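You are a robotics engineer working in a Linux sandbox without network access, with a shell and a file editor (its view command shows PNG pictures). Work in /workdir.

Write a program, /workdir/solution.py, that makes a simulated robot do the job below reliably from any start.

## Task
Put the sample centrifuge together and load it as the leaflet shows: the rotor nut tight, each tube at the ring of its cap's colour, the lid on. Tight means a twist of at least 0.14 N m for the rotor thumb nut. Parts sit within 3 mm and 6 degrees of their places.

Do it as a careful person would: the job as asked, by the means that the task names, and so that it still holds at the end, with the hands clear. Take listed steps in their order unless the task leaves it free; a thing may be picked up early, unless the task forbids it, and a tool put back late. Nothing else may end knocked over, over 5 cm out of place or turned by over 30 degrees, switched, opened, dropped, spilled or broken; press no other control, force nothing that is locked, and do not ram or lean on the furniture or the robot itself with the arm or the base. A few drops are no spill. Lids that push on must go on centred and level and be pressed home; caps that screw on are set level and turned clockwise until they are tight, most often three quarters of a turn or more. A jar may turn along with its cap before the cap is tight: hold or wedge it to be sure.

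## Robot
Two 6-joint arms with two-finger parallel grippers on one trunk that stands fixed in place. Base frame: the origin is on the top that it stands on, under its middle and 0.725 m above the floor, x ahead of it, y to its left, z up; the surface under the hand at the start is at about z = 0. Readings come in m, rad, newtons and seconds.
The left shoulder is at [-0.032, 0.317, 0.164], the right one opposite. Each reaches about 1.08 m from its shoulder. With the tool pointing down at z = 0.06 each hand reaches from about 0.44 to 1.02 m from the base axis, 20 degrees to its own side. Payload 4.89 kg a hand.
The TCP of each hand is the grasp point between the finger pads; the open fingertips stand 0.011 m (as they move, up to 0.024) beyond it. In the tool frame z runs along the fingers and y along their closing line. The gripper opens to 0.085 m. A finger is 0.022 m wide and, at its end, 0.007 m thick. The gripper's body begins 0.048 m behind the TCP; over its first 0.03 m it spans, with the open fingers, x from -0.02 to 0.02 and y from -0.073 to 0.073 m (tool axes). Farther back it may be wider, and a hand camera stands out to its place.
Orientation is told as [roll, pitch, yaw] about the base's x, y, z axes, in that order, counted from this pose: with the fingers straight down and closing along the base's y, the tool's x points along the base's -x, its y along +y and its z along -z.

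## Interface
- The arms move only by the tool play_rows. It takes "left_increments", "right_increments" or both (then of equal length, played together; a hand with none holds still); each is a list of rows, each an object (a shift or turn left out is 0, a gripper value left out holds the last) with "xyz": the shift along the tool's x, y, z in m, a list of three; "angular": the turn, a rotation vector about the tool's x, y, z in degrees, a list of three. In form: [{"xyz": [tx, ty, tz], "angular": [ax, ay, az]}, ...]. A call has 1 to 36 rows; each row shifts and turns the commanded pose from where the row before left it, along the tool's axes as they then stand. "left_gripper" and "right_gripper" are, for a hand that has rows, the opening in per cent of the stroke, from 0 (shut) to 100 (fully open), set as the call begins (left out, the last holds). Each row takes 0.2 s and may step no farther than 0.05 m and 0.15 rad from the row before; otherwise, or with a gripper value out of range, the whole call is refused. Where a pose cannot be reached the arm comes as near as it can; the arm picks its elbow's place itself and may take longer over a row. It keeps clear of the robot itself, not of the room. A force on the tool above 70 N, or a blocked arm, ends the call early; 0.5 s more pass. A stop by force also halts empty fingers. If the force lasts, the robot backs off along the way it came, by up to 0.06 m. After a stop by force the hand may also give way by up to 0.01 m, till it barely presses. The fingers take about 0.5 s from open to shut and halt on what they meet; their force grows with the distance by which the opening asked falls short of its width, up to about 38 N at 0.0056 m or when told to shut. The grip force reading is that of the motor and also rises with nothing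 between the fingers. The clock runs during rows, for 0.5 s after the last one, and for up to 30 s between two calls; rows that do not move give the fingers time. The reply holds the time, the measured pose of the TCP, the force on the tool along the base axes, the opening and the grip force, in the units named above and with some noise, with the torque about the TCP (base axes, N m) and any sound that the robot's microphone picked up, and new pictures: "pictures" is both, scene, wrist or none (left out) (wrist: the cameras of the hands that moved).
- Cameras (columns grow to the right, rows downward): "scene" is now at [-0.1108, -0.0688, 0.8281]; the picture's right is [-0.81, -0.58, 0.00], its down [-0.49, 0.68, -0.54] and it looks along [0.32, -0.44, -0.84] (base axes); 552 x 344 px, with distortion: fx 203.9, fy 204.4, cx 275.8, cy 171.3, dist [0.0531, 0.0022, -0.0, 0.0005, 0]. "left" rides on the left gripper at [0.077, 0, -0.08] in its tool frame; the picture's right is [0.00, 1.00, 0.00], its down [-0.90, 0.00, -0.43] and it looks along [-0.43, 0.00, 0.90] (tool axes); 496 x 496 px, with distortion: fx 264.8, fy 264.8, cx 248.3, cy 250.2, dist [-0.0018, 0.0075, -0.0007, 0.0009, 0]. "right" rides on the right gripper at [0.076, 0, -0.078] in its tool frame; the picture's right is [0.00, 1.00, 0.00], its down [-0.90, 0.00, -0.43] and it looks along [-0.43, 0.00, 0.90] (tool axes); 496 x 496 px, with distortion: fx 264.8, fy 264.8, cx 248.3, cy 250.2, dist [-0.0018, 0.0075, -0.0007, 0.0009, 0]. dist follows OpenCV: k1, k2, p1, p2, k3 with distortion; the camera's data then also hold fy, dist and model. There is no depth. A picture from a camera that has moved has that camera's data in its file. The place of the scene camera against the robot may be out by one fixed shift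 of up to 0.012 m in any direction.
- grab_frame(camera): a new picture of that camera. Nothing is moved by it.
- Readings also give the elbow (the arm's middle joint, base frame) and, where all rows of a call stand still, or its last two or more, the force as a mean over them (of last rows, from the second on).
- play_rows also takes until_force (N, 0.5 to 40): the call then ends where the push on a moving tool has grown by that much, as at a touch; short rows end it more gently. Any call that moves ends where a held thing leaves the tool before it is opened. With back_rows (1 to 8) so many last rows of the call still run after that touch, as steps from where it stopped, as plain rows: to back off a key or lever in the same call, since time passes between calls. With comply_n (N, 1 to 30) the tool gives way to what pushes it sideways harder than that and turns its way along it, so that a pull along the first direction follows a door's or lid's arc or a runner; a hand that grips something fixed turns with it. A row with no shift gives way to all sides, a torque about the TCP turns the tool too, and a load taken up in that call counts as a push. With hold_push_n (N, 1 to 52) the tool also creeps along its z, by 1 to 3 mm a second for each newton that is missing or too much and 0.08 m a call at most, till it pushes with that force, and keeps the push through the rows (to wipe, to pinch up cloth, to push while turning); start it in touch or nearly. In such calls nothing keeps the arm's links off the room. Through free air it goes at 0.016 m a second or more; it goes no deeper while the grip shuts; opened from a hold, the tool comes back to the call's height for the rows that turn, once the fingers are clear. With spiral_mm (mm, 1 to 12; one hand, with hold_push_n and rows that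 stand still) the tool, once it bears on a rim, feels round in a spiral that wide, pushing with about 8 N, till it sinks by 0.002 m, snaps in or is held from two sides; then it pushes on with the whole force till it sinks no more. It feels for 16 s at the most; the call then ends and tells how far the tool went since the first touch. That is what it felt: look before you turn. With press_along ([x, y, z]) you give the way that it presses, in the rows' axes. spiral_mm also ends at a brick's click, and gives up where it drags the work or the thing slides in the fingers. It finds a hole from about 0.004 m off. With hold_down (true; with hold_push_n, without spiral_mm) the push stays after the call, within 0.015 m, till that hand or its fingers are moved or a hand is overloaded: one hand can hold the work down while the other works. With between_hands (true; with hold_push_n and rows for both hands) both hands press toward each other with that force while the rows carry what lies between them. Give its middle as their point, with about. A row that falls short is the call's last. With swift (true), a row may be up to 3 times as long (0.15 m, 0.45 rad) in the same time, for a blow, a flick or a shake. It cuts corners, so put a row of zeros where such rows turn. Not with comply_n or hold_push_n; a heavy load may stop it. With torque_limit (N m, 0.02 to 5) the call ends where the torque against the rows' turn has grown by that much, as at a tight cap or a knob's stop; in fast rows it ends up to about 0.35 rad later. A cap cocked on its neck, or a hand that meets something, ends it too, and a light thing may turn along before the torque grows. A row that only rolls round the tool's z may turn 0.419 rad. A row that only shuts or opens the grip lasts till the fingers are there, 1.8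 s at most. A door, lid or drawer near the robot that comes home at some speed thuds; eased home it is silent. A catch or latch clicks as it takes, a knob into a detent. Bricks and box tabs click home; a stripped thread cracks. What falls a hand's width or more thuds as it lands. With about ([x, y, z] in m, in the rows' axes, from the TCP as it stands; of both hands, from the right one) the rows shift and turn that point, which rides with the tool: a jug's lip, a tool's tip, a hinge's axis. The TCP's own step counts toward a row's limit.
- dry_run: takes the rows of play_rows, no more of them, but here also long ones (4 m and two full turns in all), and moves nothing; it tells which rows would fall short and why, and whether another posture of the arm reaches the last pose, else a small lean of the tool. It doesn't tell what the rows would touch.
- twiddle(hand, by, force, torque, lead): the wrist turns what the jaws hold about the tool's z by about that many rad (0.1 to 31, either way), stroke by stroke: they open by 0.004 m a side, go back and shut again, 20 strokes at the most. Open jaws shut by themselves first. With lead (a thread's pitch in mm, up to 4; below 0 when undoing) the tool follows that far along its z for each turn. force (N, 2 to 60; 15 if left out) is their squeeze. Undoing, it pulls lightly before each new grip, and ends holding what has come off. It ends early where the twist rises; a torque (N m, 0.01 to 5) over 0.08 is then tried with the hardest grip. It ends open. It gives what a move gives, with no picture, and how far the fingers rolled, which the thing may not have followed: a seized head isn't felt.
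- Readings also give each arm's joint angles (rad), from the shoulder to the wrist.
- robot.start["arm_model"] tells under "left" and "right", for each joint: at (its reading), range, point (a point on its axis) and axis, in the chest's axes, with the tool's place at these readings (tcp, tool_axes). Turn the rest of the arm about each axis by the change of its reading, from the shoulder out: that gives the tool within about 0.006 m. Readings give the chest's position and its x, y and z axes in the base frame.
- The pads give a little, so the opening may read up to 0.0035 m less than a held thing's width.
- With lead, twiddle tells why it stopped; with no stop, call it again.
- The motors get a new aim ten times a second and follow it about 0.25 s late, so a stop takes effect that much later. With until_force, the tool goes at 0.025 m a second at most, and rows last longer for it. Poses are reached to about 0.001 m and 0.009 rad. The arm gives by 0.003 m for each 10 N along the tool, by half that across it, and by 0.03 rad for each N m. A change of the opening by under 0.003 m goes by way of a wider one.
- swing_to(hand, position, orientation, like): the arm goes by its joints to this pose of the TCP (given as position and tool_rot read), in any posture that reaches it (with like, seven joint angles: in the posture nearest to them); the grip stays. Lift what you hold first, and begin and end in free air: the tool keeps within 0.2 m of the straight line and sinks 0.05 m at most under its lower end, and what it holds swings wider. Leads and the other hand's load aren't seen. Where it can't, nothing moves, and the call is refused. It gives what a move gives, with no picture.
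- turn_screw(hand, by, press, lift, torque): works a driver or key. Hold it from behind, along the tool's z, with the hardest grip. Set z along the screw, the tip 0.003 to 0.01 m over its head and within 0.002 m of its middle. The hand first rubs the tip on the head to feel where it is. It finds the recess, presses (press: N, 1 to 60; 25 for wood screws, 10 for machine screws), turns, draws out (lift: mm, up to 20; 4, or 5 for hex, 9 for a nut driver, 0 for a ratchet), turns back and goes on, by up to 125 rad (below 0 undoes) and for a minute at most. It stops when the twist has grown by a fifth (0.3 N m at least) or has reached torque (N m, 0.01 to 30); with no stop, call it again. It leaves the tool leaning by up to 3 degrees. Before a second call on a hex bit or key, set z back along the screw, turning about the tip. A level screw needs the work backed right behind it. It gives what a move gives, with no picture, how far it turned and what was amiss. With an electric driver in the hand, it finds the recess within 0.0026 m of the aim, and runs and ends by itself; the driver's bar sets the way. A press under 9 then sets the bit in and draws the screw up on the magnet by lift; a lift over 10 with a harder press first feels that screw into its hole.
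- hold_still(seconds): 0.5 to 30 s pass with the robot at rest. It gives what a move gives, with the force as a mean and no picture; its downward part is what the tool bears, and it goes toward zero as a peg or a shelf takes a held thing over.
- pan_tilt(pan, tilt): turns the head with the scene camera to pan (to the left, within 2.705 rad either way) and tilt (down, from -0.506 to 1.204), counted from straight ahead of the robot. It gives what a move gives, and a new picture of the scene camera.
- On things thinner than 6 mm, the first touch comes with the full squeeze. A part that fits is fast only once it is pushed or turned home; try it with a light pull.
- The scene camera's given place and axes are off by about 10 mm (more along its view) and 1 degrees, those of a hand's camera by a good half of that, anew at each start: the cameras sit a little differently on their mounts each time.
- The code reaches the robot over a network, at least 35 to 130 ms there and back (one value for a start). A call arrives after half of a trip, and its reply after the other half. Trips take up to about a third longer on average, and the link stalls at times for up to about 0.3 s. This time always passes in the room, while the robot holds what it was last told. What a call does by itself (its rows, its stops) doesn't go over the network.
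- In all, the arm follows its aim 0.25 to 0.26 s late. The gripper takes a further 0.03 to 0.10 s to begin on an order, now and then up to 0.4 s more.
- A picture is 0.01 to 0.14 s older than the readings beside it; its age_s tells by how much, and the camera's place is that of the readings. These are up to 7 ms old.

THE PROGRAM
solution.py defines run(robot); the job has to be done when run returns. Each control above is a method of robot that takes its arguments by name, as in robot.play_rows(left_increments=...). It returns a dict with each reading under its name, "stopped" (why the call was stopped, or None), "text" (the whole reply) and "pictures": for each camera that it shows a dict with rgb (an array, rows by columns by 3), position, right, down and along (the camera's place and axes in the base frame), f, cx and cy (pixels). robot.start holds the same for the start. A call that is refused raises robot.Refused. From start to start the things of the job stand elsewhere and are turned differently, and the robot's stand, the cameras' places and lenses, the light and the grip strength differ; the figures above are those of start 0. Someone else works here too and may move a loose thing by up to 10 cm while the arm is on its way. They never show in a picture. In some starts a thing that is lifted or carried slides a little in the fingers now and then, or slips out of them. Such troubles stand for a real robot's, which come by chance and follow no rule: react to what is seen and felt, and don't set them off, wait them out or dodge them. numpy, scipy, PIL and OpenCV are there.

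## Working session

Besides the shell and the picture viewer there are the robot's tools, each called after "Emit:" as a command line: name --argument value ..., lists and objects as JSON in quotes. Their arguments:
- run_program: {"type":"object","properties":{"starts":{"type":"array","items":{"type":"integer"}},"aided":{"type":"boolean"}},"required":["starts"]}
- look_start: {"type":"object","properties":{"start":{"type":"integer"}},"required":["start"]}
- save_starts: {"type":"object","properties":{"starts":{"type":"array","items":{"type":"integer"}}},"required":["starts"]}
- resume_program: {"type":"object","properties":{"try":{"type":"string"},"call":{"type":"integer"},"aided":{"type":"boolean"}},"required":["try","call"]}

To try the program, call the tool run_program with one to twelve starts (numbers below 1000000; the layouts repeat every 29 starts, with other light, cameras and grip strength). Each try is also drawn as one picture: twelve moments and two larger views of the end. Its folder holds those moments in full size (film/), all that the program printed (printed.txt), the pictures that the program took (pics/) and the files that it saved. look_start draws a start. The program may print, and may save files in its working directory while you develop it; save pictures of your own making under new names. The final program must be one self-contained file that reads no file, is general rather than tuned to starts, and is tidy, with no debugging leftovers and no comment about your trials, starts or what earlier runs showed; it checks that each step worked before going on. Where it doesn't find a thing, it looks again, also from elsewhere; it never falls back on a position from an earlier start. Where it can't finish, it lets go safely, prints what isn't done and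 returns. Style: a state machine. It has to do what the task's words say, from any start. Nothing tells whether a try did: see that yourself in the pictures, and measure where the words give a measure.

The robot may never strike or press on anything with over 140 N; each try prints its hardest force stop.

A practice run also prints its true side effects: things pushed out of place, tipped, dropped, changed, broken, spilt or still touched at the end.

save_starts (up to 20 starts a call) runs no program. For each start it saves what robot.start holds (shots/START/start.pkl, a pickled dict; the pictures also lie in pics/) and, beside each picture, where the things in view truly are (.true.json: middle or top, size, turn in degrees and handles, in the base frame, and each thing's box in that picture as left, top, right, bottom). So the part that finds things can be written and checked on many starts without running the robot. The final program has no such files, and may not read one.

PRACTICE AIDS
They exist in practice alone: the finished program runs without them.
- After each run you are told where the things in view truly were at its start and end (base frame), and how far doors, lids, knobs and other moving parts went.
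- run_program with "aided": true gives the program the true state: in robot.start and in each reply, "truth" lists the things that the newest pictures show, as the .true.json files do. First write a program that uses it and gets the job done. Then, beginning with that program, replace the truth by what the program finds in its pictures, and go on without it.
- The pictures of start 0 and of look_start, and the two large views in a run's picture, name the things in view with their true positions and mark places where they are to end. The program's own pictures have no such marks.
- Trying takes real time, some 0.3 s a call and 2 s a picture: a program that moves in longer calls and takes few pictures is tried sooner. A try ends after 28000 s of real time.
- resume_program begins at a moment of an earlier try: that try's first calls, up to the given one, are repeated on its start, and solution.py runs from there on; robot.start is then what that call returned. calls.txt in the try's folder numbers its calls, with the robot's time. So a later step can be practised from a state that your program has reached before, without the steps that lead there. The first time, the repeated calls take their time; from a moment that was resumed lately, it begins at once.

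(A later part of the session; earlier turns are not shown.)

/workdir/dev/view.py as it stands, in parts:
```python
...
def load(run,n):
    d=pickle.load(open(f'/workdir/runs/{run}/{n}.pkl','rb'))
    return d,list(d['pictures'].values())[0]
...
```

Emit:
run_program --starts '[320,321,322,323,324,325]'

```text
start 320: the program ran to its end; ended at 908 s after 334 calls; force stops 0; side effects: none; picture: runs/072_start320/film.png
truly, at the start (base frame, m): rotor middle [0.16, -0.209, 0.013], turned 88.0 degrees; steel bucket middle [0.359, -0.851, 0.032], turned 49.0 degrees; red capped tube middle [0.356, -0.705, 0.056], turned -105.0 degrees; blue capped tube middle [0.387, -0.586, 0.056], turned -105.0 degrees; yellow capped tube middle [0.377, -0.625, 0.056], turned -105.0 degrees; steel bucket middle [0.466, -0.688, 0.032], turned -84.0 degrees; red capped tube middle [0.336, -0.784, 0.056], turned -105.0 degrees; steel bucket middle [0.485, -0.583, 0.032], turned 53.0 degrees; blue capped tube middle [0.367, -0.665, 0.056], turned -105.0 degrees; steel bucket middle [0.486, -0.801, 0.032], turned -141.0 degrees; yellow capped tube middle [0.346, -0.744, 0.056], turned -105.0 degrees; dome lid middle [0.438, -0.203, 0.05], turned -89.0 degrees; rotor thumb nut middle [0.284, -0.085, 0.008], turned -1.0 degrees; centrifuge leaflet middle [0.624, -0.55, 0.133], turned -90.0 degrees; centrifuge base middle [0.33, -0.44, 0.077], turned -90.0 degrees; tube holder middle [0.361, -0.685, 0.021], turned -105.0 degrees
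truly, at the end (base frame, m): rotor middle [0.331, -0.439, 0.116], turned 89.0 degrees; clamp washer middle [0.33, -0.439, 0.134], turned -137.0 degrees; steel bucket middle [0.284, -0.439, 0.09], turned 98.0 degrees; red capped tube middle [0.377, -0.439, 0.112], turned -2.0 degrees; steel bucket middle [0.355, -0.399, 0.09], turned -12.0 degrees; blue capped tube middle [0.354, -0.399, 0.112], turned -18.0 degrees; steel bucket middle [0.307, -0.48, 0.09], turned -71.0 degrees; yellow capped tube middle [0.353, -0.479, 0.112], turned -70.0 degrees; steel bucket middle [0.377, -0.439, 0.09], turned -36.0 degrees; red capped tube middle [0.284, -0.439, 0.112], turned -29.0 degrees; steel bucket middle [0.308, -0.399, 0.09], turned -151.0 degrees; blue capped tube middle [0.307, -0.481, 0.112], turned -171.0 degrees; steel bucket middle [0.353, -0.48, 0.09], turned -159.0 degrees; yellow capped tube middle [0.307, -0.399, 0.112], turned 78.0 degrees; dome lid middle [0.331, -0.44, 0.145], turned -134.0 degrees; rotor thumb nut middle [0.33, -0.44, 0.146], turned -116.0 degrees
Done: the centrifuge is loaded and shut.

start 321: the program ran to its end; ended at 1006 s after 379 calls; force stops 0; side effects: none; picture: runs/072_start321/film.png
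truly, at the start (base frame, m): rotor middle [0.288, 0.197, 0.013], turned -65.0 degrees; clamp washer middle [0.073, 0.195, 0.005], turned -7.0 degrees; steel bucket middle [0.078, -0.307, 0.032], turned 171.0 degrees; red capped tube middle [0.351, -0.329, 0.056], turned -80.0 degrees; steel bucket middle [0.46, -0.414, 0.032], turned 77.0 degrees; blue capped tube middle [0.331, -0.208, 0.056], turned -80.0 degrees; steel bucket middle [0.297, -0.529, 0.032], turned -165.0 degrees; yellow capped tube middle [0.338, -0.249, 0.056], turned -80.0 degrees; steel bucket middle [0.432, -0.204, 0.032], turned 124.0 degrees; red capped tube middle [0.365, -0.41, 0.056], turned -80.0 degrees; steel bucket middle [0.189, -0.297, 0.032], turned -30.0 degrees; blue capped tube middle [0.345, -0.289, 0.056], turned -80.0 degrees; steel bucket middle [0.11, -0.061, 0.032], turned -90.0 degrees; yellow capped tube middle [0.358, -0.37, 0.056], turned -80.0 degrees; dome lid middle [0.512, 0.222, 0.05], turned -90.0 degrees; rotor thumb nut middle [0.213, 0.38, 0.008], turned 34.0 degrees
truly, at the end (base frame, m): rotor middle [0.33, -0.04, 0.116], turned -89.0 degrees; clamp washer middle [0.33, -0.04, 0.134], turned -39.0 degrees; steel bucket middle [0.307, -0.08, 0.09], turned -51.0 degrees; red capped tube middle [0.284, -0.041, 0.112], turned 173.0 degrees; steel bucket middle [0.284, -0.041, 0.09], turned -89.0 degrees; blue capped tube middle [0.308, -0.08, 0.112], turned -149.0 degrees; steel bucket middle [0.354, -0.081, 0.09], turned -170.0 degrees; yellow capped tube middle [0.307, -0.001, 0.112], turned 114.0 degrees; steel bucket middle [0.377, -0.039, 0.09], turned 110.0 degrees; red capped tube middle [0.377, -0.039, 0.112], turned -6.0 degrees; steel bucket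 middle [0.307, -0.001, 0.09], turned 170.0 degrees; blue capped tube middle [0.352, 0.001, 0.112], turned -14.0 degrees; steel bucket middle [0.352, 0.001, 0.09], turned -139.0 degrees; yellow capped tube middle [0.354, -0.081, 0.112], turned -119.0 degrees; dome lid middle [0.331, -0.041, 0.145], turned -126.0 degrees; rotor thumb nut middle [0.33, -0.04, 0.146], turned -83.0 degrees
grip: the nut was not between the fingers
Done: the centrifuge is loaded and shut.

start 322: the program ran to its end; ended at 991 s after 387 calls; force stops 0; side effects: none; picture: runs/072_start322/film.png
truly, at the start (base frame, m): rotor middle [0.175, 0.233, 0.013], turned -85.0 degrees; steel bucket middle [0.089, -0.001, 0.032], turned -105.0 degrees; red capped tube middle [0.293, -0.253, 0.056], turned -84.0 degrees; steel bucket middle [0.366, -0.235, 0.032], turned 133.0 degrees; blue capped tube middle [0.279, -0.131, 0.056], turned -84.0 degrees; steel bucket middle [0.203, -0.298, 0.032], turned -150.0 degrees; yellow capped tube middle [0.284, -0.172, 0.056], turned -84.0 degrees; steel bucket middle [0.198, -0.178, 0.032], turned 34.0 degrees; red capped tube middle [0.302, -0.335, 0.056], turned -84.0 degrees; steel bucket middle [0.406, -0.366, 0.032], turned 103.0 degrees; blue capped tube middle [0.288, -0.212, 0.056], turned -84.0 degrees; steel bucket middle [0.221, -0.395, 0.032], turned 163.0 degrees; yellow capped tube middle [0.297, -0.294, 0.056], turned -84.0 degrees; dome lid middle [0.388, 0.266, 0.05], turned -93.0 degrees; rotor thumb nut middle [0.173, 0.366, 0.008], turned 41.0 degrees; centrifuge leaflet middle [0.524, -0.1, 0.133], turned -90.0 degrees
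truly, at the end (base frame, m): rotor middle [0.23, 0.01, 0.116], turned -90.0 degrees; clamp washer middle [0.229, 0.01, 0.134], turned 99.0 degrees; steel bucket middle [0.207, -0.03, 0.09], turned 77.0 degrees; red capped tube middle [0.183, 0.011, 0.112], turned -180.0 degrees; steel bucket middle [0.183, 0.01, 0.09], turned -18.0 degrees; blue capped tube middle [0.252, 0.05, 0.112], turned -2.0 degrees; steel bucket middle [0.206, 0.052, 0.09], turned 17.0 degrees; yellow capped tube middle [0.253, -0.029, 0.112], turned -56.0 degrees; steel bucket middle [0.276, 0.011, 0.09], turned 98.0 degrees; red capped tube middle [0.276, 0.01, 0.112], turned 2.0 degrees; steel bucket middle [0.253, -0.03, 0.09], turned 50.0 degrees; blue capped tube middle [0.207, -0.03, 0.112], turned -141.0 degrees; steel bucket middle [0.253, 0.051, 0.09], turned 153.0 degrees; yellow capped tube middle [0.206, 0.052, 0.112], turned 39.0 degrees; dome lid middle [0.231, 0.01, 0.145], turned -128.0 degrees; rotor thumb nut middle [0.23, 0.01, 0.146], turned -27.0 degrees
grip: the rotor was not between the fingers
Done: the centrifuge is loaded and shut.

start 323: the program ran to its end; ended at 229 s after 68 calls; force stops 0; side effects: none; picture: runs/072_start323/film.png
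truly, at the start (base frame, m): rotor middle [0.144, -0.268, 0.013], turned 3.0 degrees; clamp washer middle [0.267, -0.112, 0.005], turned -145.0 degrees; steel bucket middle [0.508, -0.854, 0.032], turned -57.0 degrees; red capped tube middle [0.376, -0.723, 0.056], turned -89.0 degrees; steel bucket middle [0.357, -0.894, 0.032], turned 67.0 degrees; blue capped tube middle [0.373, -0.6, 0.056], turned -89.0 degrees; steel bucket middle [0.314, -0.743, 0.032], turned 0.0 degrees; yellow capped tube middle [0.374, -0.641, 0.056], turned -89.0 degrees; steel bucket middle [0.161, -0.68, 0.032], turned 2.0 degrees; red capped tube middle [0.378, -0.805, 0.056], turned -89.0 degrees; steel bucket middle [0.297, -0.876, 0.032], turned 92.0 degrees; blue capped tube middle [0.375, -0.682, 0.056], turned -89.0 degrees; yellow capped tube middle [0.377, -0.764, 0.056], turned -89.0 degrees; dome lid middle [0.481, -0.166, 0.05], turned 104.0 degrees; rotor thumb nut middle [0.296, -0.03, 0.008], turned 173.0 degrees; purple filter middle [0.325, 0.048, 0.009], turned -90.0 degrees
truly, at the end (base frame, m): rotor middle [0.144, -0.268, 0.013], turned 3.0 degrees; clamp washer middle [0.267, -0.112, 0.005], turned -145.0 degrees; steel bucket middle [0.508, -0.854, 0.032], turned -57.0 degrees; red capped tube middle [0.376, -0.723, 0.056], turned -89.0 degrees; steel bucket middle [0.357, -0.894, 0.032], turned 67.0 degrees; blue capped tube middle [0.373, -0.6, 0.056], turned -89.0 degrees; steel bucket middle [0.314, -0.743, 0.032], turned 0.0 degrees; yellow capped tube middle [0.374, -0.641, 0.056], turned -89.0 degrees; red capped tube middle [0.378, -0.805, 0.056], turned -89.0 degrees; steel bucket middle [0.297, -0.876, 0.032], turned 92.0 degrees; blue capped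 tube middle [0.375, -0.682, 0.056], turned -89.0 degrees; yellow capped tube middle [0.377, -0.764, 0.056], turned -89.0 degrees; dome lid middle [0.481, -0.166, 0.05], turned 104.0 degrees; rotor thumb nut middle [0.296, -0.03, 0.008], turned 173.0 degrees; centrifuge base middle [0.33, -0.44, 0.077], turned -90.0 degrees; purple filter middle [0.325, 0.048, 0.009], turned -90.0 degrees
calibrate: the pictures of the rotor do not agree
locate: no viewpoint can be reached
locate: no viewpoint can be reached
locate: no viewpoint can be reached
locate: no viewpoint can be reached
locate: no viewpoint can be reached
locate: no viewpoint can be reached
locate: no viewpoint can be reached
locate: no viewpoint can be reached
calibrate: the pictures of the rotor do not agree
locate: no viewpoint can be reached
locate: no viewpoint can be reached
Not done: rotor, washer, nut, bucket 1, bucket 2, bucket 3, bucket 4, bucket 5, bucket 6, tube 1, tube 2, tube 3, tube 4, tube 5, tube 6, lid

start 324: the program ran to its end; ended at 917 s after 352 calls; force stops 0; side effects: none; picture: runs/072_start324/film.png
truly, at the start (base frame, m): rotor middle [0.05, 0.146, 0.013], turned 7.0 degrees; clamp washer middle [0.234, 0.227, 0.005], turned 133.0 degrees; steel bucket middle [0.412, -0.025, 0.032], turned -56.0 degrees; red capped tube middle [0.315, -0.26, 0.056], turned -90.0 degrees; steel bucket middle [0.408, -0.309, 0.032], turned 78.0 degrees; blue capped tube middle [0.315, -0.137, 0.056], turned -90.0 degrees; steel bucket middle [0.108, -0.261, 0.032], turned -6.0 degrees; yellow capped tube middle [0.315, -0.178, 0.056], turned -90.0 degrees; steel bucket middle [0.127, -0.022, 0.032], turned -58.0 degrees; red capped tube middle [0.315, -0.342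, 0.056], turned -90.0 degrees; steel bucket middle [0.138, -0.092, 0.032], turned 12.0 degrees; blue capped tube middle [0.315, -0.219, 0.056], turned -90.0 degrees; steel bucket middle [0.387, -0.233, 0.032], turned -71.0 degrees; yellow capped tube middle [0.315, -0.301, 0.056], turned -90.0 degrees; dome lid middle [0.442, 0.284, 0.05], turned -83.0 degrees; rotor thumb nut middle [0.205, 0.294, 0.008], turned -53.0 degrees
truly, at the end (base frame, m): rotor middle [0.28, 0.01, 0.116], turned 89.0 degrees; clamp washer middle [0.28, 0.01, 0.134], turned 133.0 degrees; steel bucket middle [0.258, 0.05, 0.09], turned -121.0 degrees; red capped tube middle [0.234, 0.011, 0.112], turned -3.0 degrees; steel bucket middle [0.234, 0.011, 0.09], turned -109.0 degrees; blue capped tube middle [0.303, 0.049, 0.112], turned -4.0 degrees; steel bucket middle [0.302, -0.031, 0.09], turned 12.0 degrees; yellow capped tube middle [0.303, -0.031, 0.112], turned -60.0 degrees; steel bucket middle [0.304, 0.049, 0.09], turned 144.0 degrees; red capped tube middle [0.326, 0.008, 0.112], turned -3.0 degrees; steel bucket middle [0.256, -0.031, 0.09], turned -41.0 degrees; blue capped tube middle [0.256, -0.031, 0.112], turned -160.0 degrees; steel bucket middle [0.326, 0.009, 0.09], turned -84.0 degrees; yellow capped tube middle [0.258, 0.05, 0.112], turned 34.0 degrees; dome lid middle [0.281, 0.01, 0.145], turned -123.0 degrees; rotor thumb nut middle [0.28, 0.01, 0.146], turned -57.0 degrees
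Done: the centrifuge is loaded and shut.

start 325: the program ran to its end; ended at 935 s after 356 calls; force stops 0; side effects: none; picture: runs/072_start325/film.png
truly, at the start (base frame, m): rotor middle [0.252, 0.235, 0.013], turned -76.0 degrees; clamp washer middle [0.157, -0.083, 0.005], turned 144.0 degrees; steel bucket middle [0.292, -0.457, 0.032], turned 129.0 degrees; red capped tube middle [0.368, -0.263, 0.056], turned -104.0 degrees; steel bucket middle [0.461, -0.081, 0.032], turned 31.0 degrees; blue capped tube middle [0.398, -0.144, 0.056], turned -104.0 degrees; steel bucket middle [0.468, -0.32, 0.032], turned -143.0 degrees; yellow capped tube middle [0.388, -0.184, 0.056], turned -104.0 degrees; steel bucket middle [0.146, -0.171, 0.032], turned 117.0 degrees; red capped tube middle [0.347, -0.343, 0.056], turned -104.0 degrees; steel bucket middle [0.432, -0.403, 0.032], turned -1.0 degrees; blue capped tube middle [0.378, -0.223, 0.056], turned -104.0 degrees; steel bucket middle [0.197, -0.271, 0.032], turned -51.0 degrees; yellow capped tube middle [0.357, -0.303, 0.056], turned -104.0 degrees; dome lid middle [0.48, 0.245, 0.05], turned -90.0 degrees; rotor thumb nut middle [0.403, 0.381, 0.008], turned 129.0 degrees
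truly, at the end (base frame, m): rotor middle [0.33, 0.01, 0.116], turned -90.0 degrees; clamp washer middle [0.33, 0.01, 0.134], turned 62.0 degrees; steel bucket middle [0.306, -0.031, 0.09], turned 97.0 degrees; red capped tube middle [0.376, 0.011, 0.112], turned -175.0 degrees; steel bucket middle [0.353, -0.031, 0.09], turned -24.0 degrees; blue capped tube middle [0.353, 0.05, 0.112], turned -75.0 degrees; steel bucket middle [0.283, 0.01, 0.09], turned 37.0 degrees; yellow capped tube middle [0.307, 0.05, 0.112], turned -65.0 degrees; steel bucket middle [0.377, 0.011, 0.09], turned 178.0 degrees; red capped tube middle [0.282, 0.011, 0.112], turned 1.0 degrees; steel bucket middle [0.353, 0.05, 0.09], turned -3.0 degrees; blue capped tube middle [0.306, -0.03, 0.112], turned 121.0 degrees; steel bucket middle [0.307, 0.05, 0.09], turned 143.0 degrees; yellow capped tube middle [0.353, -0.03, 0.112], turned -157.0 degrees; dome lid middle [0.331, 0.009, 0.145], turned -127.0 degrees; rotor thumb nut middle [0.33, 0.01, 0.146], turned 63.0 degrees
grip: the nut was not between the fingers
Done: the centrifuge is loaded and shut.
```

```bash
cd /workdir/dev; cat > ends2.py <<'E'
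# montage of the loaded rotor for clean-build runs: the last close picture over the centrifuge without the lid, and the last picture
import cv2,glob,sys,json,os,numpy as np
tiles=[]
for d in sorted(sum((glob.glob('/workdir/runs/'+a) for a in sys.argv[1:]),[])):
    fs=sorted((f for f in glob.glob(d+'/pics/*.png') if 'scene' not in f),key=lambda f:int(os.path.basename(f).split('_')[0]))
    J=lambda f: json.load(open(f[:-4]+'.json'))
    c=J(fs[-1]); p=np.array(c['position']); a=np.array(c['along']); mid=p+a*(0.19-p[2])/a[2]; mid[2]=0.14
    def px(f):
        c=J(f); v=mid-np.array(c['position']); z=v@c['along']; return c['cx']+c['f']*(v@c['right'])/z, c['cy']+c['f']*(v@c['down'])/z, np.linalg.norm(v)
    f=next(f for f in fs[-3::-1] if px(f)[2]<0.24 and abs(px(f)[0]-248)<110 and 60<px(f)[1]<340)
    x,y,r=px(f); h=int(22/r); im=cv2.getRectSubPix(cv2.imread(f),(2*h,2*h),(float(x),float(y)))
    tiles.append(cv2.putText(cv2.resize(im,(250,250),interpolation=cv2.INTER_CUBIC),d[-3:],(2,16),0,0.6,(0,255,0),2))
tiles+=[tiles[0]*0]*(-len(tiles)%6)
cv2.imwrite('/workdir/m.png',np.vstack([np.hstack(tiles[i:i+6]) for i in range(0,len(tiles),6)]))
E
python3 ends2.py '071_*' '072_*'
```

```text
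Traceback (most recent call last):
  File "/workdir/dev/ends2.py", line 10, in <module>
    f=next(f for f in fs[-3::-1] if px(f)[2]<0.24 and abs(px(f)[0]-248)<110 and 60<px(f)[1]<340)
StopIteration
```

View /workdir/m.png

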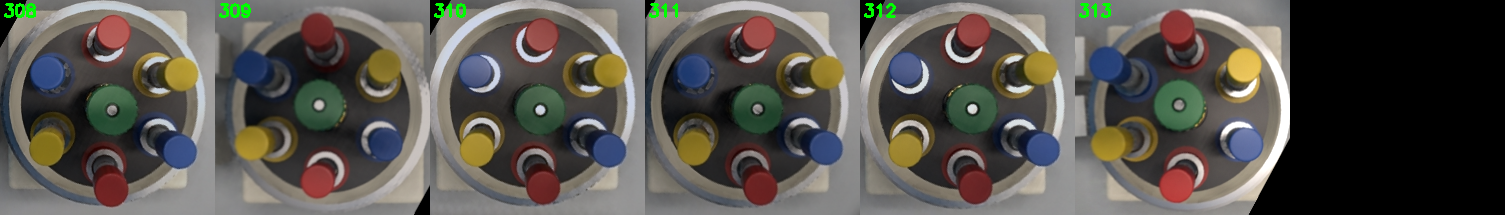

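```bash
cd /workdir; ls; ls runs | tail -15; cat runs/072_start323/printed.txt; cat runs/072_start323/calls.txt | cut -c1-200 | head -80; wc -l src/*.py
```

```text
dev
m.png
m2.png
mk.sh
montage.py
pics
runs
shots
solution.py
src
start0
070_start311
070_start312
070_start313
071_start314
071_start315
071_start316
071_start317
071_start318
071_start319
072_start320
072_start321
072_start322
072_start323
072_start324
072_start325
calibrate: the pictures of the rotor do not agree
locate: no viewpoint can be reached
locate: no viewpoint can be reached
locate: no viewpoint can be reached
locate: no viewpoint can be reached
locate: no viewpoint can be reached
locate: no viewpoint can be reached
locate: no viewpoint can be reached
locate: no viewpoint can be reached
calibrate: the pictures of the rotor do not agree
locate: no viewpoint can be reached
locate: no viewpoint can be reached
Not done: rotor, washer, nut, bucket 1, bucket 2, bucket 3, bucket 4, bucket 5, bucket 6, tube 1, tube 2, tube 3, tube 4, tube 5, tube 6, lid
1 0.6 s dry_run
2 6.8 s play_rows
3 7.3 s dry_run
4 11.3 s play_rows
5 12.3 s dry_run
6 16.4 s play_rows
7 16.7 s dry_run
8 21.8 s play_rows
9 21.9 s dry_run
10 26.1 s play_rows
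11 56.1 s dry_run
12 63.9 s play_rows
13 66.9 s play_rows
14 67.0 s dry_run
15 71.4 s play_rows
16 72.1 s dry_run
17 79.9 s play_rows
18 83.5 s play_rows
19 84.2 s dry_run
20 90.8 s play_rows
21 90.9 s dry_run
22 95.0 s play_rows
23 95.2 s dry_run
24 98.8 s play_rows
25 98.9 s dry_run
26 101.8 s play_rows
27 103.5 s dry_run
28 107.3 s play_rows
29 107.4 s dry_run
30 111.5 s play_rows
31 111.9 s dry_run
32 114.5 s play_rows
33 115.2 s dry_run
34 120.1 s play_rows
35 120.9 s dry_run
36 128.8 s play_rows
37 130.1 s play_rows
38 131.3 s dry_run
39 138.3 s play_rows
40 138.6 s dry_run
41 146.4 s play_rows
42 149.8 s play_rows
43 150.5 s dry_run
44 158.3 s play_rows
45 159.7 s play_rows
46 160.5 s dry_run
47 165.5 s play_rows
48 167.0 s dry_run
49 174.8 s play_rows
50 176.9 s play_rows
51 177.6 s dry_run
52 185.4 s play_rows
53 186.2 s play_rows
54 186.9 s dry_run
55 189.5 s play_rows
56 190.4 s dry_run
57 195.4 s play_rows
58 196.3 s dry_run
59 203.1 s play_rows
60 204.2 s dry_run
61 206.4 s play_rows
62 207.2 s dry_run
63 214.8 s play_rows
64 215.7 s dry_run
65 223.4 s play_rows
66 226.0 s play_rows
67 226.6 s dry_run
68 228.8 s play_rows
    27 src/a_head.py
   229 src/b_arm.py
   134 src/c_view.py
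   149 src/ca_parts.py
   113 src/cb_fit.py
   339 src/cc_find.py
   386 src/d_room.py
   244 src/f_scout.py
   302 src/g_plan.py
   557 src/h_job.py
  2480 total
```

```bash
cd /workdir; cat src/f_scout.py
```

```text
# ---------------------------------------------------------------- searching the bench

LENS_AXIS = np.array([-0.43, 0.0, 0.9026])
LENS_DOWN = np.array([-0.9026, 0.0, -0.43])


def aimed_at(target, distance, yaw, pitch, aside=0.0):
    """The tool pose whose camera has the target in the middle of its picture, or aside of it and a little higher."""
    pose = Pose(np.asarray(target, float), yaw, pitch)
    ray = LENS_AXIS + (0, aside, 0) - 0.6 * abs(aside) * LENS_DOWN
    return pose.shifted(-pose.axes @ (LENS + distance * ray / np.linalg.norm(ray)))


def eye_of(pose):
    return pose.p + pose.axes @ LENS


class Scout:
    """Looks for parts, each time from the camera pose that shows most of what is still unknown."""
    XS, YS = np.arange(-0.06, 0.66, 0.003), np.arange(-1.2, 0.75, 0.003)

    def __init__(self, rig):
        self.rig, self.room = rig, rig.room
        self.hands = list(HANDS)        # those whose cameras can be trusted
        self.views = []
        start = rig.robot.start
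        self.first_views = [rig.view_of(hand, start) for hand in HANDS]
        self.overview = View(start["pictures"]["scene"], camera_of(start["pictures"]["scene"]))
        self.bare = np.zeros((len(self.XS), len(self.YS)), np.float32)
        self.unnoted = []
        self.cells = grid(np.arange(0.0, 0.61, 0.02), np.arange(-1.2, 0.73, 0.02), 0.02).reshape(-1, 3)
        self.posts = []                 # viewpoints: hand, pose and how well each cell shows
        self.taken = Counter()          # how often each has served
        for hand, x, y, yaw in itertools.product(HANDS, (0.12, 0.22, 0.32, 0.42), np.arange(-1.0, 0.65, 0.1),
                                                 np.radians(np.arange(-180, 180, 45))):
            pose = Pose(np.array([x, y, 0.29]), yaw, 0.25)
            if rig.arms[hand].body(pose):
                self.posts.append((hand, pose, self.sight(pose, self.cells)))

    @staticmethod
    def sight(pose, points):
        """How well each point shows from this pose, from 0 to 1, if nothing is in between."""
        local = (points - pose.p) @ pose.axes - LENS
        depth = np.maximum(local @ LENS_AXIS, 1e-3)
        across, down = np.abs(local[:, 1]) / depth, local @ LENS_DOWN / depth
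        framed = (across < 0.82) & (down > -0.82) & ((down < 0.08) | (down < 0.5) & (across < 0.24))
        return (framed * np.clip((0.58 - np.linalg.norm(local, axis=1)) / 0.2, 0, 0.8)).astype(np.float32)

    def map_walls(self):
        """Put the walls where the pictures so far show them. The head's picture is good to a few centimetres only."""
        room, views = self.room, [view for view in self.first_views + self.views if view.hand in self.hands]
        rightward = grid(np.arange(-0.04, 0.58, 0.008), np.arange(-0.3, -1.5, -0.004), 0.0)
        rough = wall_foot([self.overview], rightward, 1)
        room.wall = wall_foot(views, rightward, 1) or (rough + 0.04 if rough else room.wall)
        forward = grid(np.arange(0.4, 1.2, 0.004), room.wall + np.arange(0.06, 1.46, 0.008), 0.0).swapaxes(0, 1)
        room.back = wall_foot([self.overview, *views], forward, 0) or room.back

    def interest(self, xy, radius):
        """Weights of the bench's cells: 1 round this point, and less farther off."""
        distance = np.linalg.norm(self.cells[:, :2] - xy, axis=1)
        return np.where(distance < radius, 1.0, 0.2 * (radius / np.maximum(distance, radius)) ** 2)

    def next_view(self, unseen, doubts, views):
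        """Take the most telling picture and lower the weights in unseen by what it showed.

        A doubtful thing counts where the pose shows it from another side than the views did.
        A viewpoint that has served before counts for less.
        """
        rig, room = self.rig, self.room
        unseen[self.cells[:, 1] < room.wall + 0.02] = 0
        tops = np.array([thing.place.at(thing.kind.height * UP) for thing in doubts]).reshape(-1, 3)
        eyes = [np.array([view.eye for view in views if view.shows(top[None])]).reshape(-1, 3) for top in tops]
        tall = [(*thing.xy, 0.05, 0.09) for thing in (room.base, *room.things) if thing and thing.kind.radius > 0.08]

        def gain(post, screens=None):
            _, pose, sight = self.posts[post]
            eye, shown = eye_of(pose), self.sight(pose, tops)
            if screens is not None:
                sight = sight * ~hidden(eye, self.cells, np.vstack([screens, *tall]))
                shown = shown * ~hidden(eye, tops, screens)
            fresh = [not (np.linalg.norm(earlier - eye, axis=1) < 0.13).any() for earlier in eyes]
            return float(sight @ unseen + 40 * shown @ fresh) * 0.7 ** self.taken[post], sight

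        choices = []
        for post in sorted(range(len(self.posts)), key=lambda post: -gain(post)[0]):
            hand, pose, _ = self.posts[post]
            if len(choices) < 40 and hand in self.hands and rig.gap(hand, pose) > 0.025:
                choices.append((*gain(post, rig.screens(hand, pose)), post))
        for _, sight, post in sorted(choices, key=lambda choice: -choice[0])[:8]:
            hand, pose, _ = self.posts[post]
            self.taken[post] += 1
            try:
                view = rig.look_from(hand, pose, STROKE)
            except NoWay:
                continue
            unseen *= 1 - sight
            return self.note(view)
        raise Trouble("no viewpoint can be reached")

    def search(self, wanted, unseen, limit, views=(), credit=lambda thing: 1, finders=(find,)):
        """Take up to limit pictures, till the wanted number of each kind is sure. Returns the best finds.

        credit tells what share of its score a find keeps.
        """
        def sighting(view, kind):
            return view, [thing for finder in finders for thing in finder(view, kind)]

        def best(kind):
            things = [replace(thing, score=thing.score * credit(thing)) for thing in fuse(sightings[kind], kind)]
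            return sorted((thing for thing in things if thing.score > 0), key=lambda thing: -thing.score)[:wanted[kind]]

        views = [view for view in views if view.hand in self.hands]
        sightings = {kind: [sighting(view, kind) for view in views] for kind in wanted}
        for taken in itertools.count():
            found = [thing for kind in wanted for thing in best(kind)]
            doubts = [thing for thing in found if not thing.sure]
            if taken == limit or len(found) - len(doubts) == sum(wanted.values()):
                return found
            views.append(self.next_view(unseen, doubts, views))
            for kind in wanted:
                sightings[kind].append(sighting(views[-1], kind))

    def poses_round(self, hand, target, framings, pitches):
        """For each framing (least distance, aside) a pose that shows the target, from sides as unlike as may be."""
        rig, arm, chosen = self.rig, self.rig.arms[hand], []
        rim = target + circle(0.07, 0.0, 6)
        posts = np.vstack([Room.POLE, *(each.column for each in rig.arms.values())])

        def novelty(yaw, pitch):
            return min((math.hypot(wrap(yaw - other.yaw), 2 * (pitch - other.pitch)) for other in chosen), default=1)

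        for least, aside in framings:
            choices = []
            for yaw, pitch in itertools.product(np.radians(np.arange(-180, 180, 20)), pitches):
                for farther in (0.0, 0.03, 0.06, 0.1, 0.14):
                    pose = aimed_at(target, least + farther, yaw, pitch, aside)
                    if rig.gap(hand, pose) > 0.022 and not hidden(
                            eye_of(pose), rim, np.vstack([arm.body(pose).shoulder, posts])).any():
                        choices.append((novelty(yaw, pitch) * (1 - 4 * farther), pose))
                        break
            chosen += [max(choices, key=lambda choice: choice[0])[1]] if choices else []
        return sorted(chosen, key=lambda pose: arm.body(pose).roll)

    def views_round(self, hand, target, framings, pitches):
        views = []
        for pose in self.poses_round(hand, target, framings, pitches):
            try:
                views.append(self.note(self.rig.look_from(hand, pose, STROKE)))
            except NoWay:
                continue
        return views

    def calibrate(self, hand, rotor):
        """Find how the hand's camera sits on its mount, from pictures of the rotor. Returns whether it worked."""
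        framings = ((0.2, 0.0), (0.2, 0.0), (0.24, 0.45), (0.24, -0.45), (0.4, 0.4), (0.4, -0.4))
        views = self.views_round(hand, rotor.at(0.008 * UP), framings, (0.55, 0.2, -0.2))
        mount = mount_from(views, rotor)
        if mount is None:
            return False
        self.rig.mounts[hand] = mount
        for view in self.first_views + self.views:
            if view.hand == hand:
                view.remount(mount)
        return True

    def views_over(self, hand, target, afresh):
        """Pictures of something on the centrifuge: from where the hand is, or afresh from other sides."""
        views = self.views_round(hand, target, [(0.17, 0.0)] * 2, (0.3, 0.0)) if afresh else []
        return views or [self.rig.look(hand, STROKE)]

    def close_views(self, target, distance, pitches):
        """Pictures of a point from two sides, by the hand that is best placed for it."""
        for hand in sorted(self.hands, key=lambda hand: abs(apart(self.rig.arms[hand].foot, target) - 0.55)):
            views = self.views_round(hand, target, [(distance, 0.0)] * 2, pitches)
            if views:
                return views
        raise NoWay("no viewpoint can be reached")

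    def spindle(self):
        """The centrifuge's place, its x along the tang, from pictures taken straight over it."""
        guess = self.room.base.place
        views = self.close_views(guess.at(0.11 * UP), 0.19, (0.445,))
        middle = fit(views, BASE, guess, (0.003, 0.003, 0.001, 0, 0, 0), reaches=(7, 4, 2.5)).place.origin
        fits = [fit(views, BASE, Place.upright(middle, middle[2], yaw), (0.001, 0.001, 0.001, 0, 0, 0.1))
                for yaw in np.radians(np.arange(0, 180, 6))]
        best = max(fits, key=lambda each: each.match)
        if best.match < 0.5:
            raise Trouble("the spindle is not where it seemed to be")
        return best.place

    def confirm(self, thing):
        """The place of a doubtful thing, if close pictures from two sides agree on it."""
        views = self.close_views(thing.place.at(thing.kind.hold * UP), 0.18, (0.445, 0.2, 0.0))
        fits = sorted((remeasured(view, thing) for view in views), key=lambda each: -each.match)
        agreed = apart(fits[0].place.origin, fits[-1].place.origin) < 0.003
        return fits[0].place if agreed and fits[0].match > 0.55 and fits[-1].match > 0.42 else None

    def spot(self, view, thing):
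        """Where a close picture shows this thing: at its mapped place, or else at one near it that is not mapped."""
        finds = [each for each in (find_lying if thing.lying else find)(view, thing.kind, thing.xy, 0.13)
                 if each.colour == thing.colour and self.room.vacant(each.xy, thing)]
        near = [each for each in finds if apart(each.xy, thing.xy) < 0.012]
        seen = max((remeasured(view, each) for each in (thing, *near[:1])), key=lambda each: each.match)
        if seen.match > (0.42 if near else 0.5):
            return seen.place
        moved = (remeasured(view, each) for each in finds if each.score > 0.45)
        return next((seen.place for seen in moved if seen.match > 0.55), None)

    def in_sight(self, eye, spots, screens=NO_BALLS, but=None):
        """How well a part at each spot shows: not at all behind the centrifuge, in part behind other things."""
        base = self.room.base
        solid = [(*base.xy, 0.06, 0.1), *((*corner, 0.035) for corner in base.place.at(circle(0.095, 0.025, 4)))]
        others = [balls_of(thing.kind, thing.place) for thing in self.room.things if thing is not but]
        return ~hidden(eye, spots, np.array(solid)) * (1 - 0.4 * hidden(eye, spots, np.vstack([screens, *others])))

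    def odds(self, view, spots):
        """How likely a fallen part shows at each spot: most where the bench was bare and nothing is in between."""
        bare = (self.clearance(spots[:, None] + circle(0.01, 0.0, 8)) > 0).mean(axis=1)
        return np.minimum(0.8 + 0.4 * bare, 1) * self.in_sight(view.eye, spots, view.screens)

    def note(self, view):
        self.views.append(view)
        self.unnoted.append(view)
        return view

    def clearance(self, points):
        """How far round each point the bench is bare, in the picture that shows most of it so.

        The bench is what is plain and grey, and all of a piece over a wide area.
        """
        while self.unnoted:
            view, cells = self.unnoted.pop(), grid(self.XS, self.YS, 0.0)
            if view.hand in self.hands:
                rgb, seen = view.colours(cells)
                plain = seen & (view.roughness(cells) < 0.09) & (chroma(rgb)[1] < 0.3) & (rgb.mean(-1) > 0.25)
                plain &= np.linalg.norm(cells - view.eye, axis=2) < 0.6
                free = 0.003 * distance_transform_edt(np.pad(plain, 1))[1:-1, 1:-1]
                pieces, _ = label(free > 0.005)
                bench = (np.bincount(pieces.ravel()) > 0.012 / 0.003 ** 2)[pieces] & (pieces > 0)
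                self.bare = np.maximum(self.bare, free * maximum_filter(bench, 3))
        rows, columns = (np.searchsorted(axis[:-1], points[..., i]) for i, axis in enumerate((self.XS, self.YS)))
        return self.bare[rows, columns]
```

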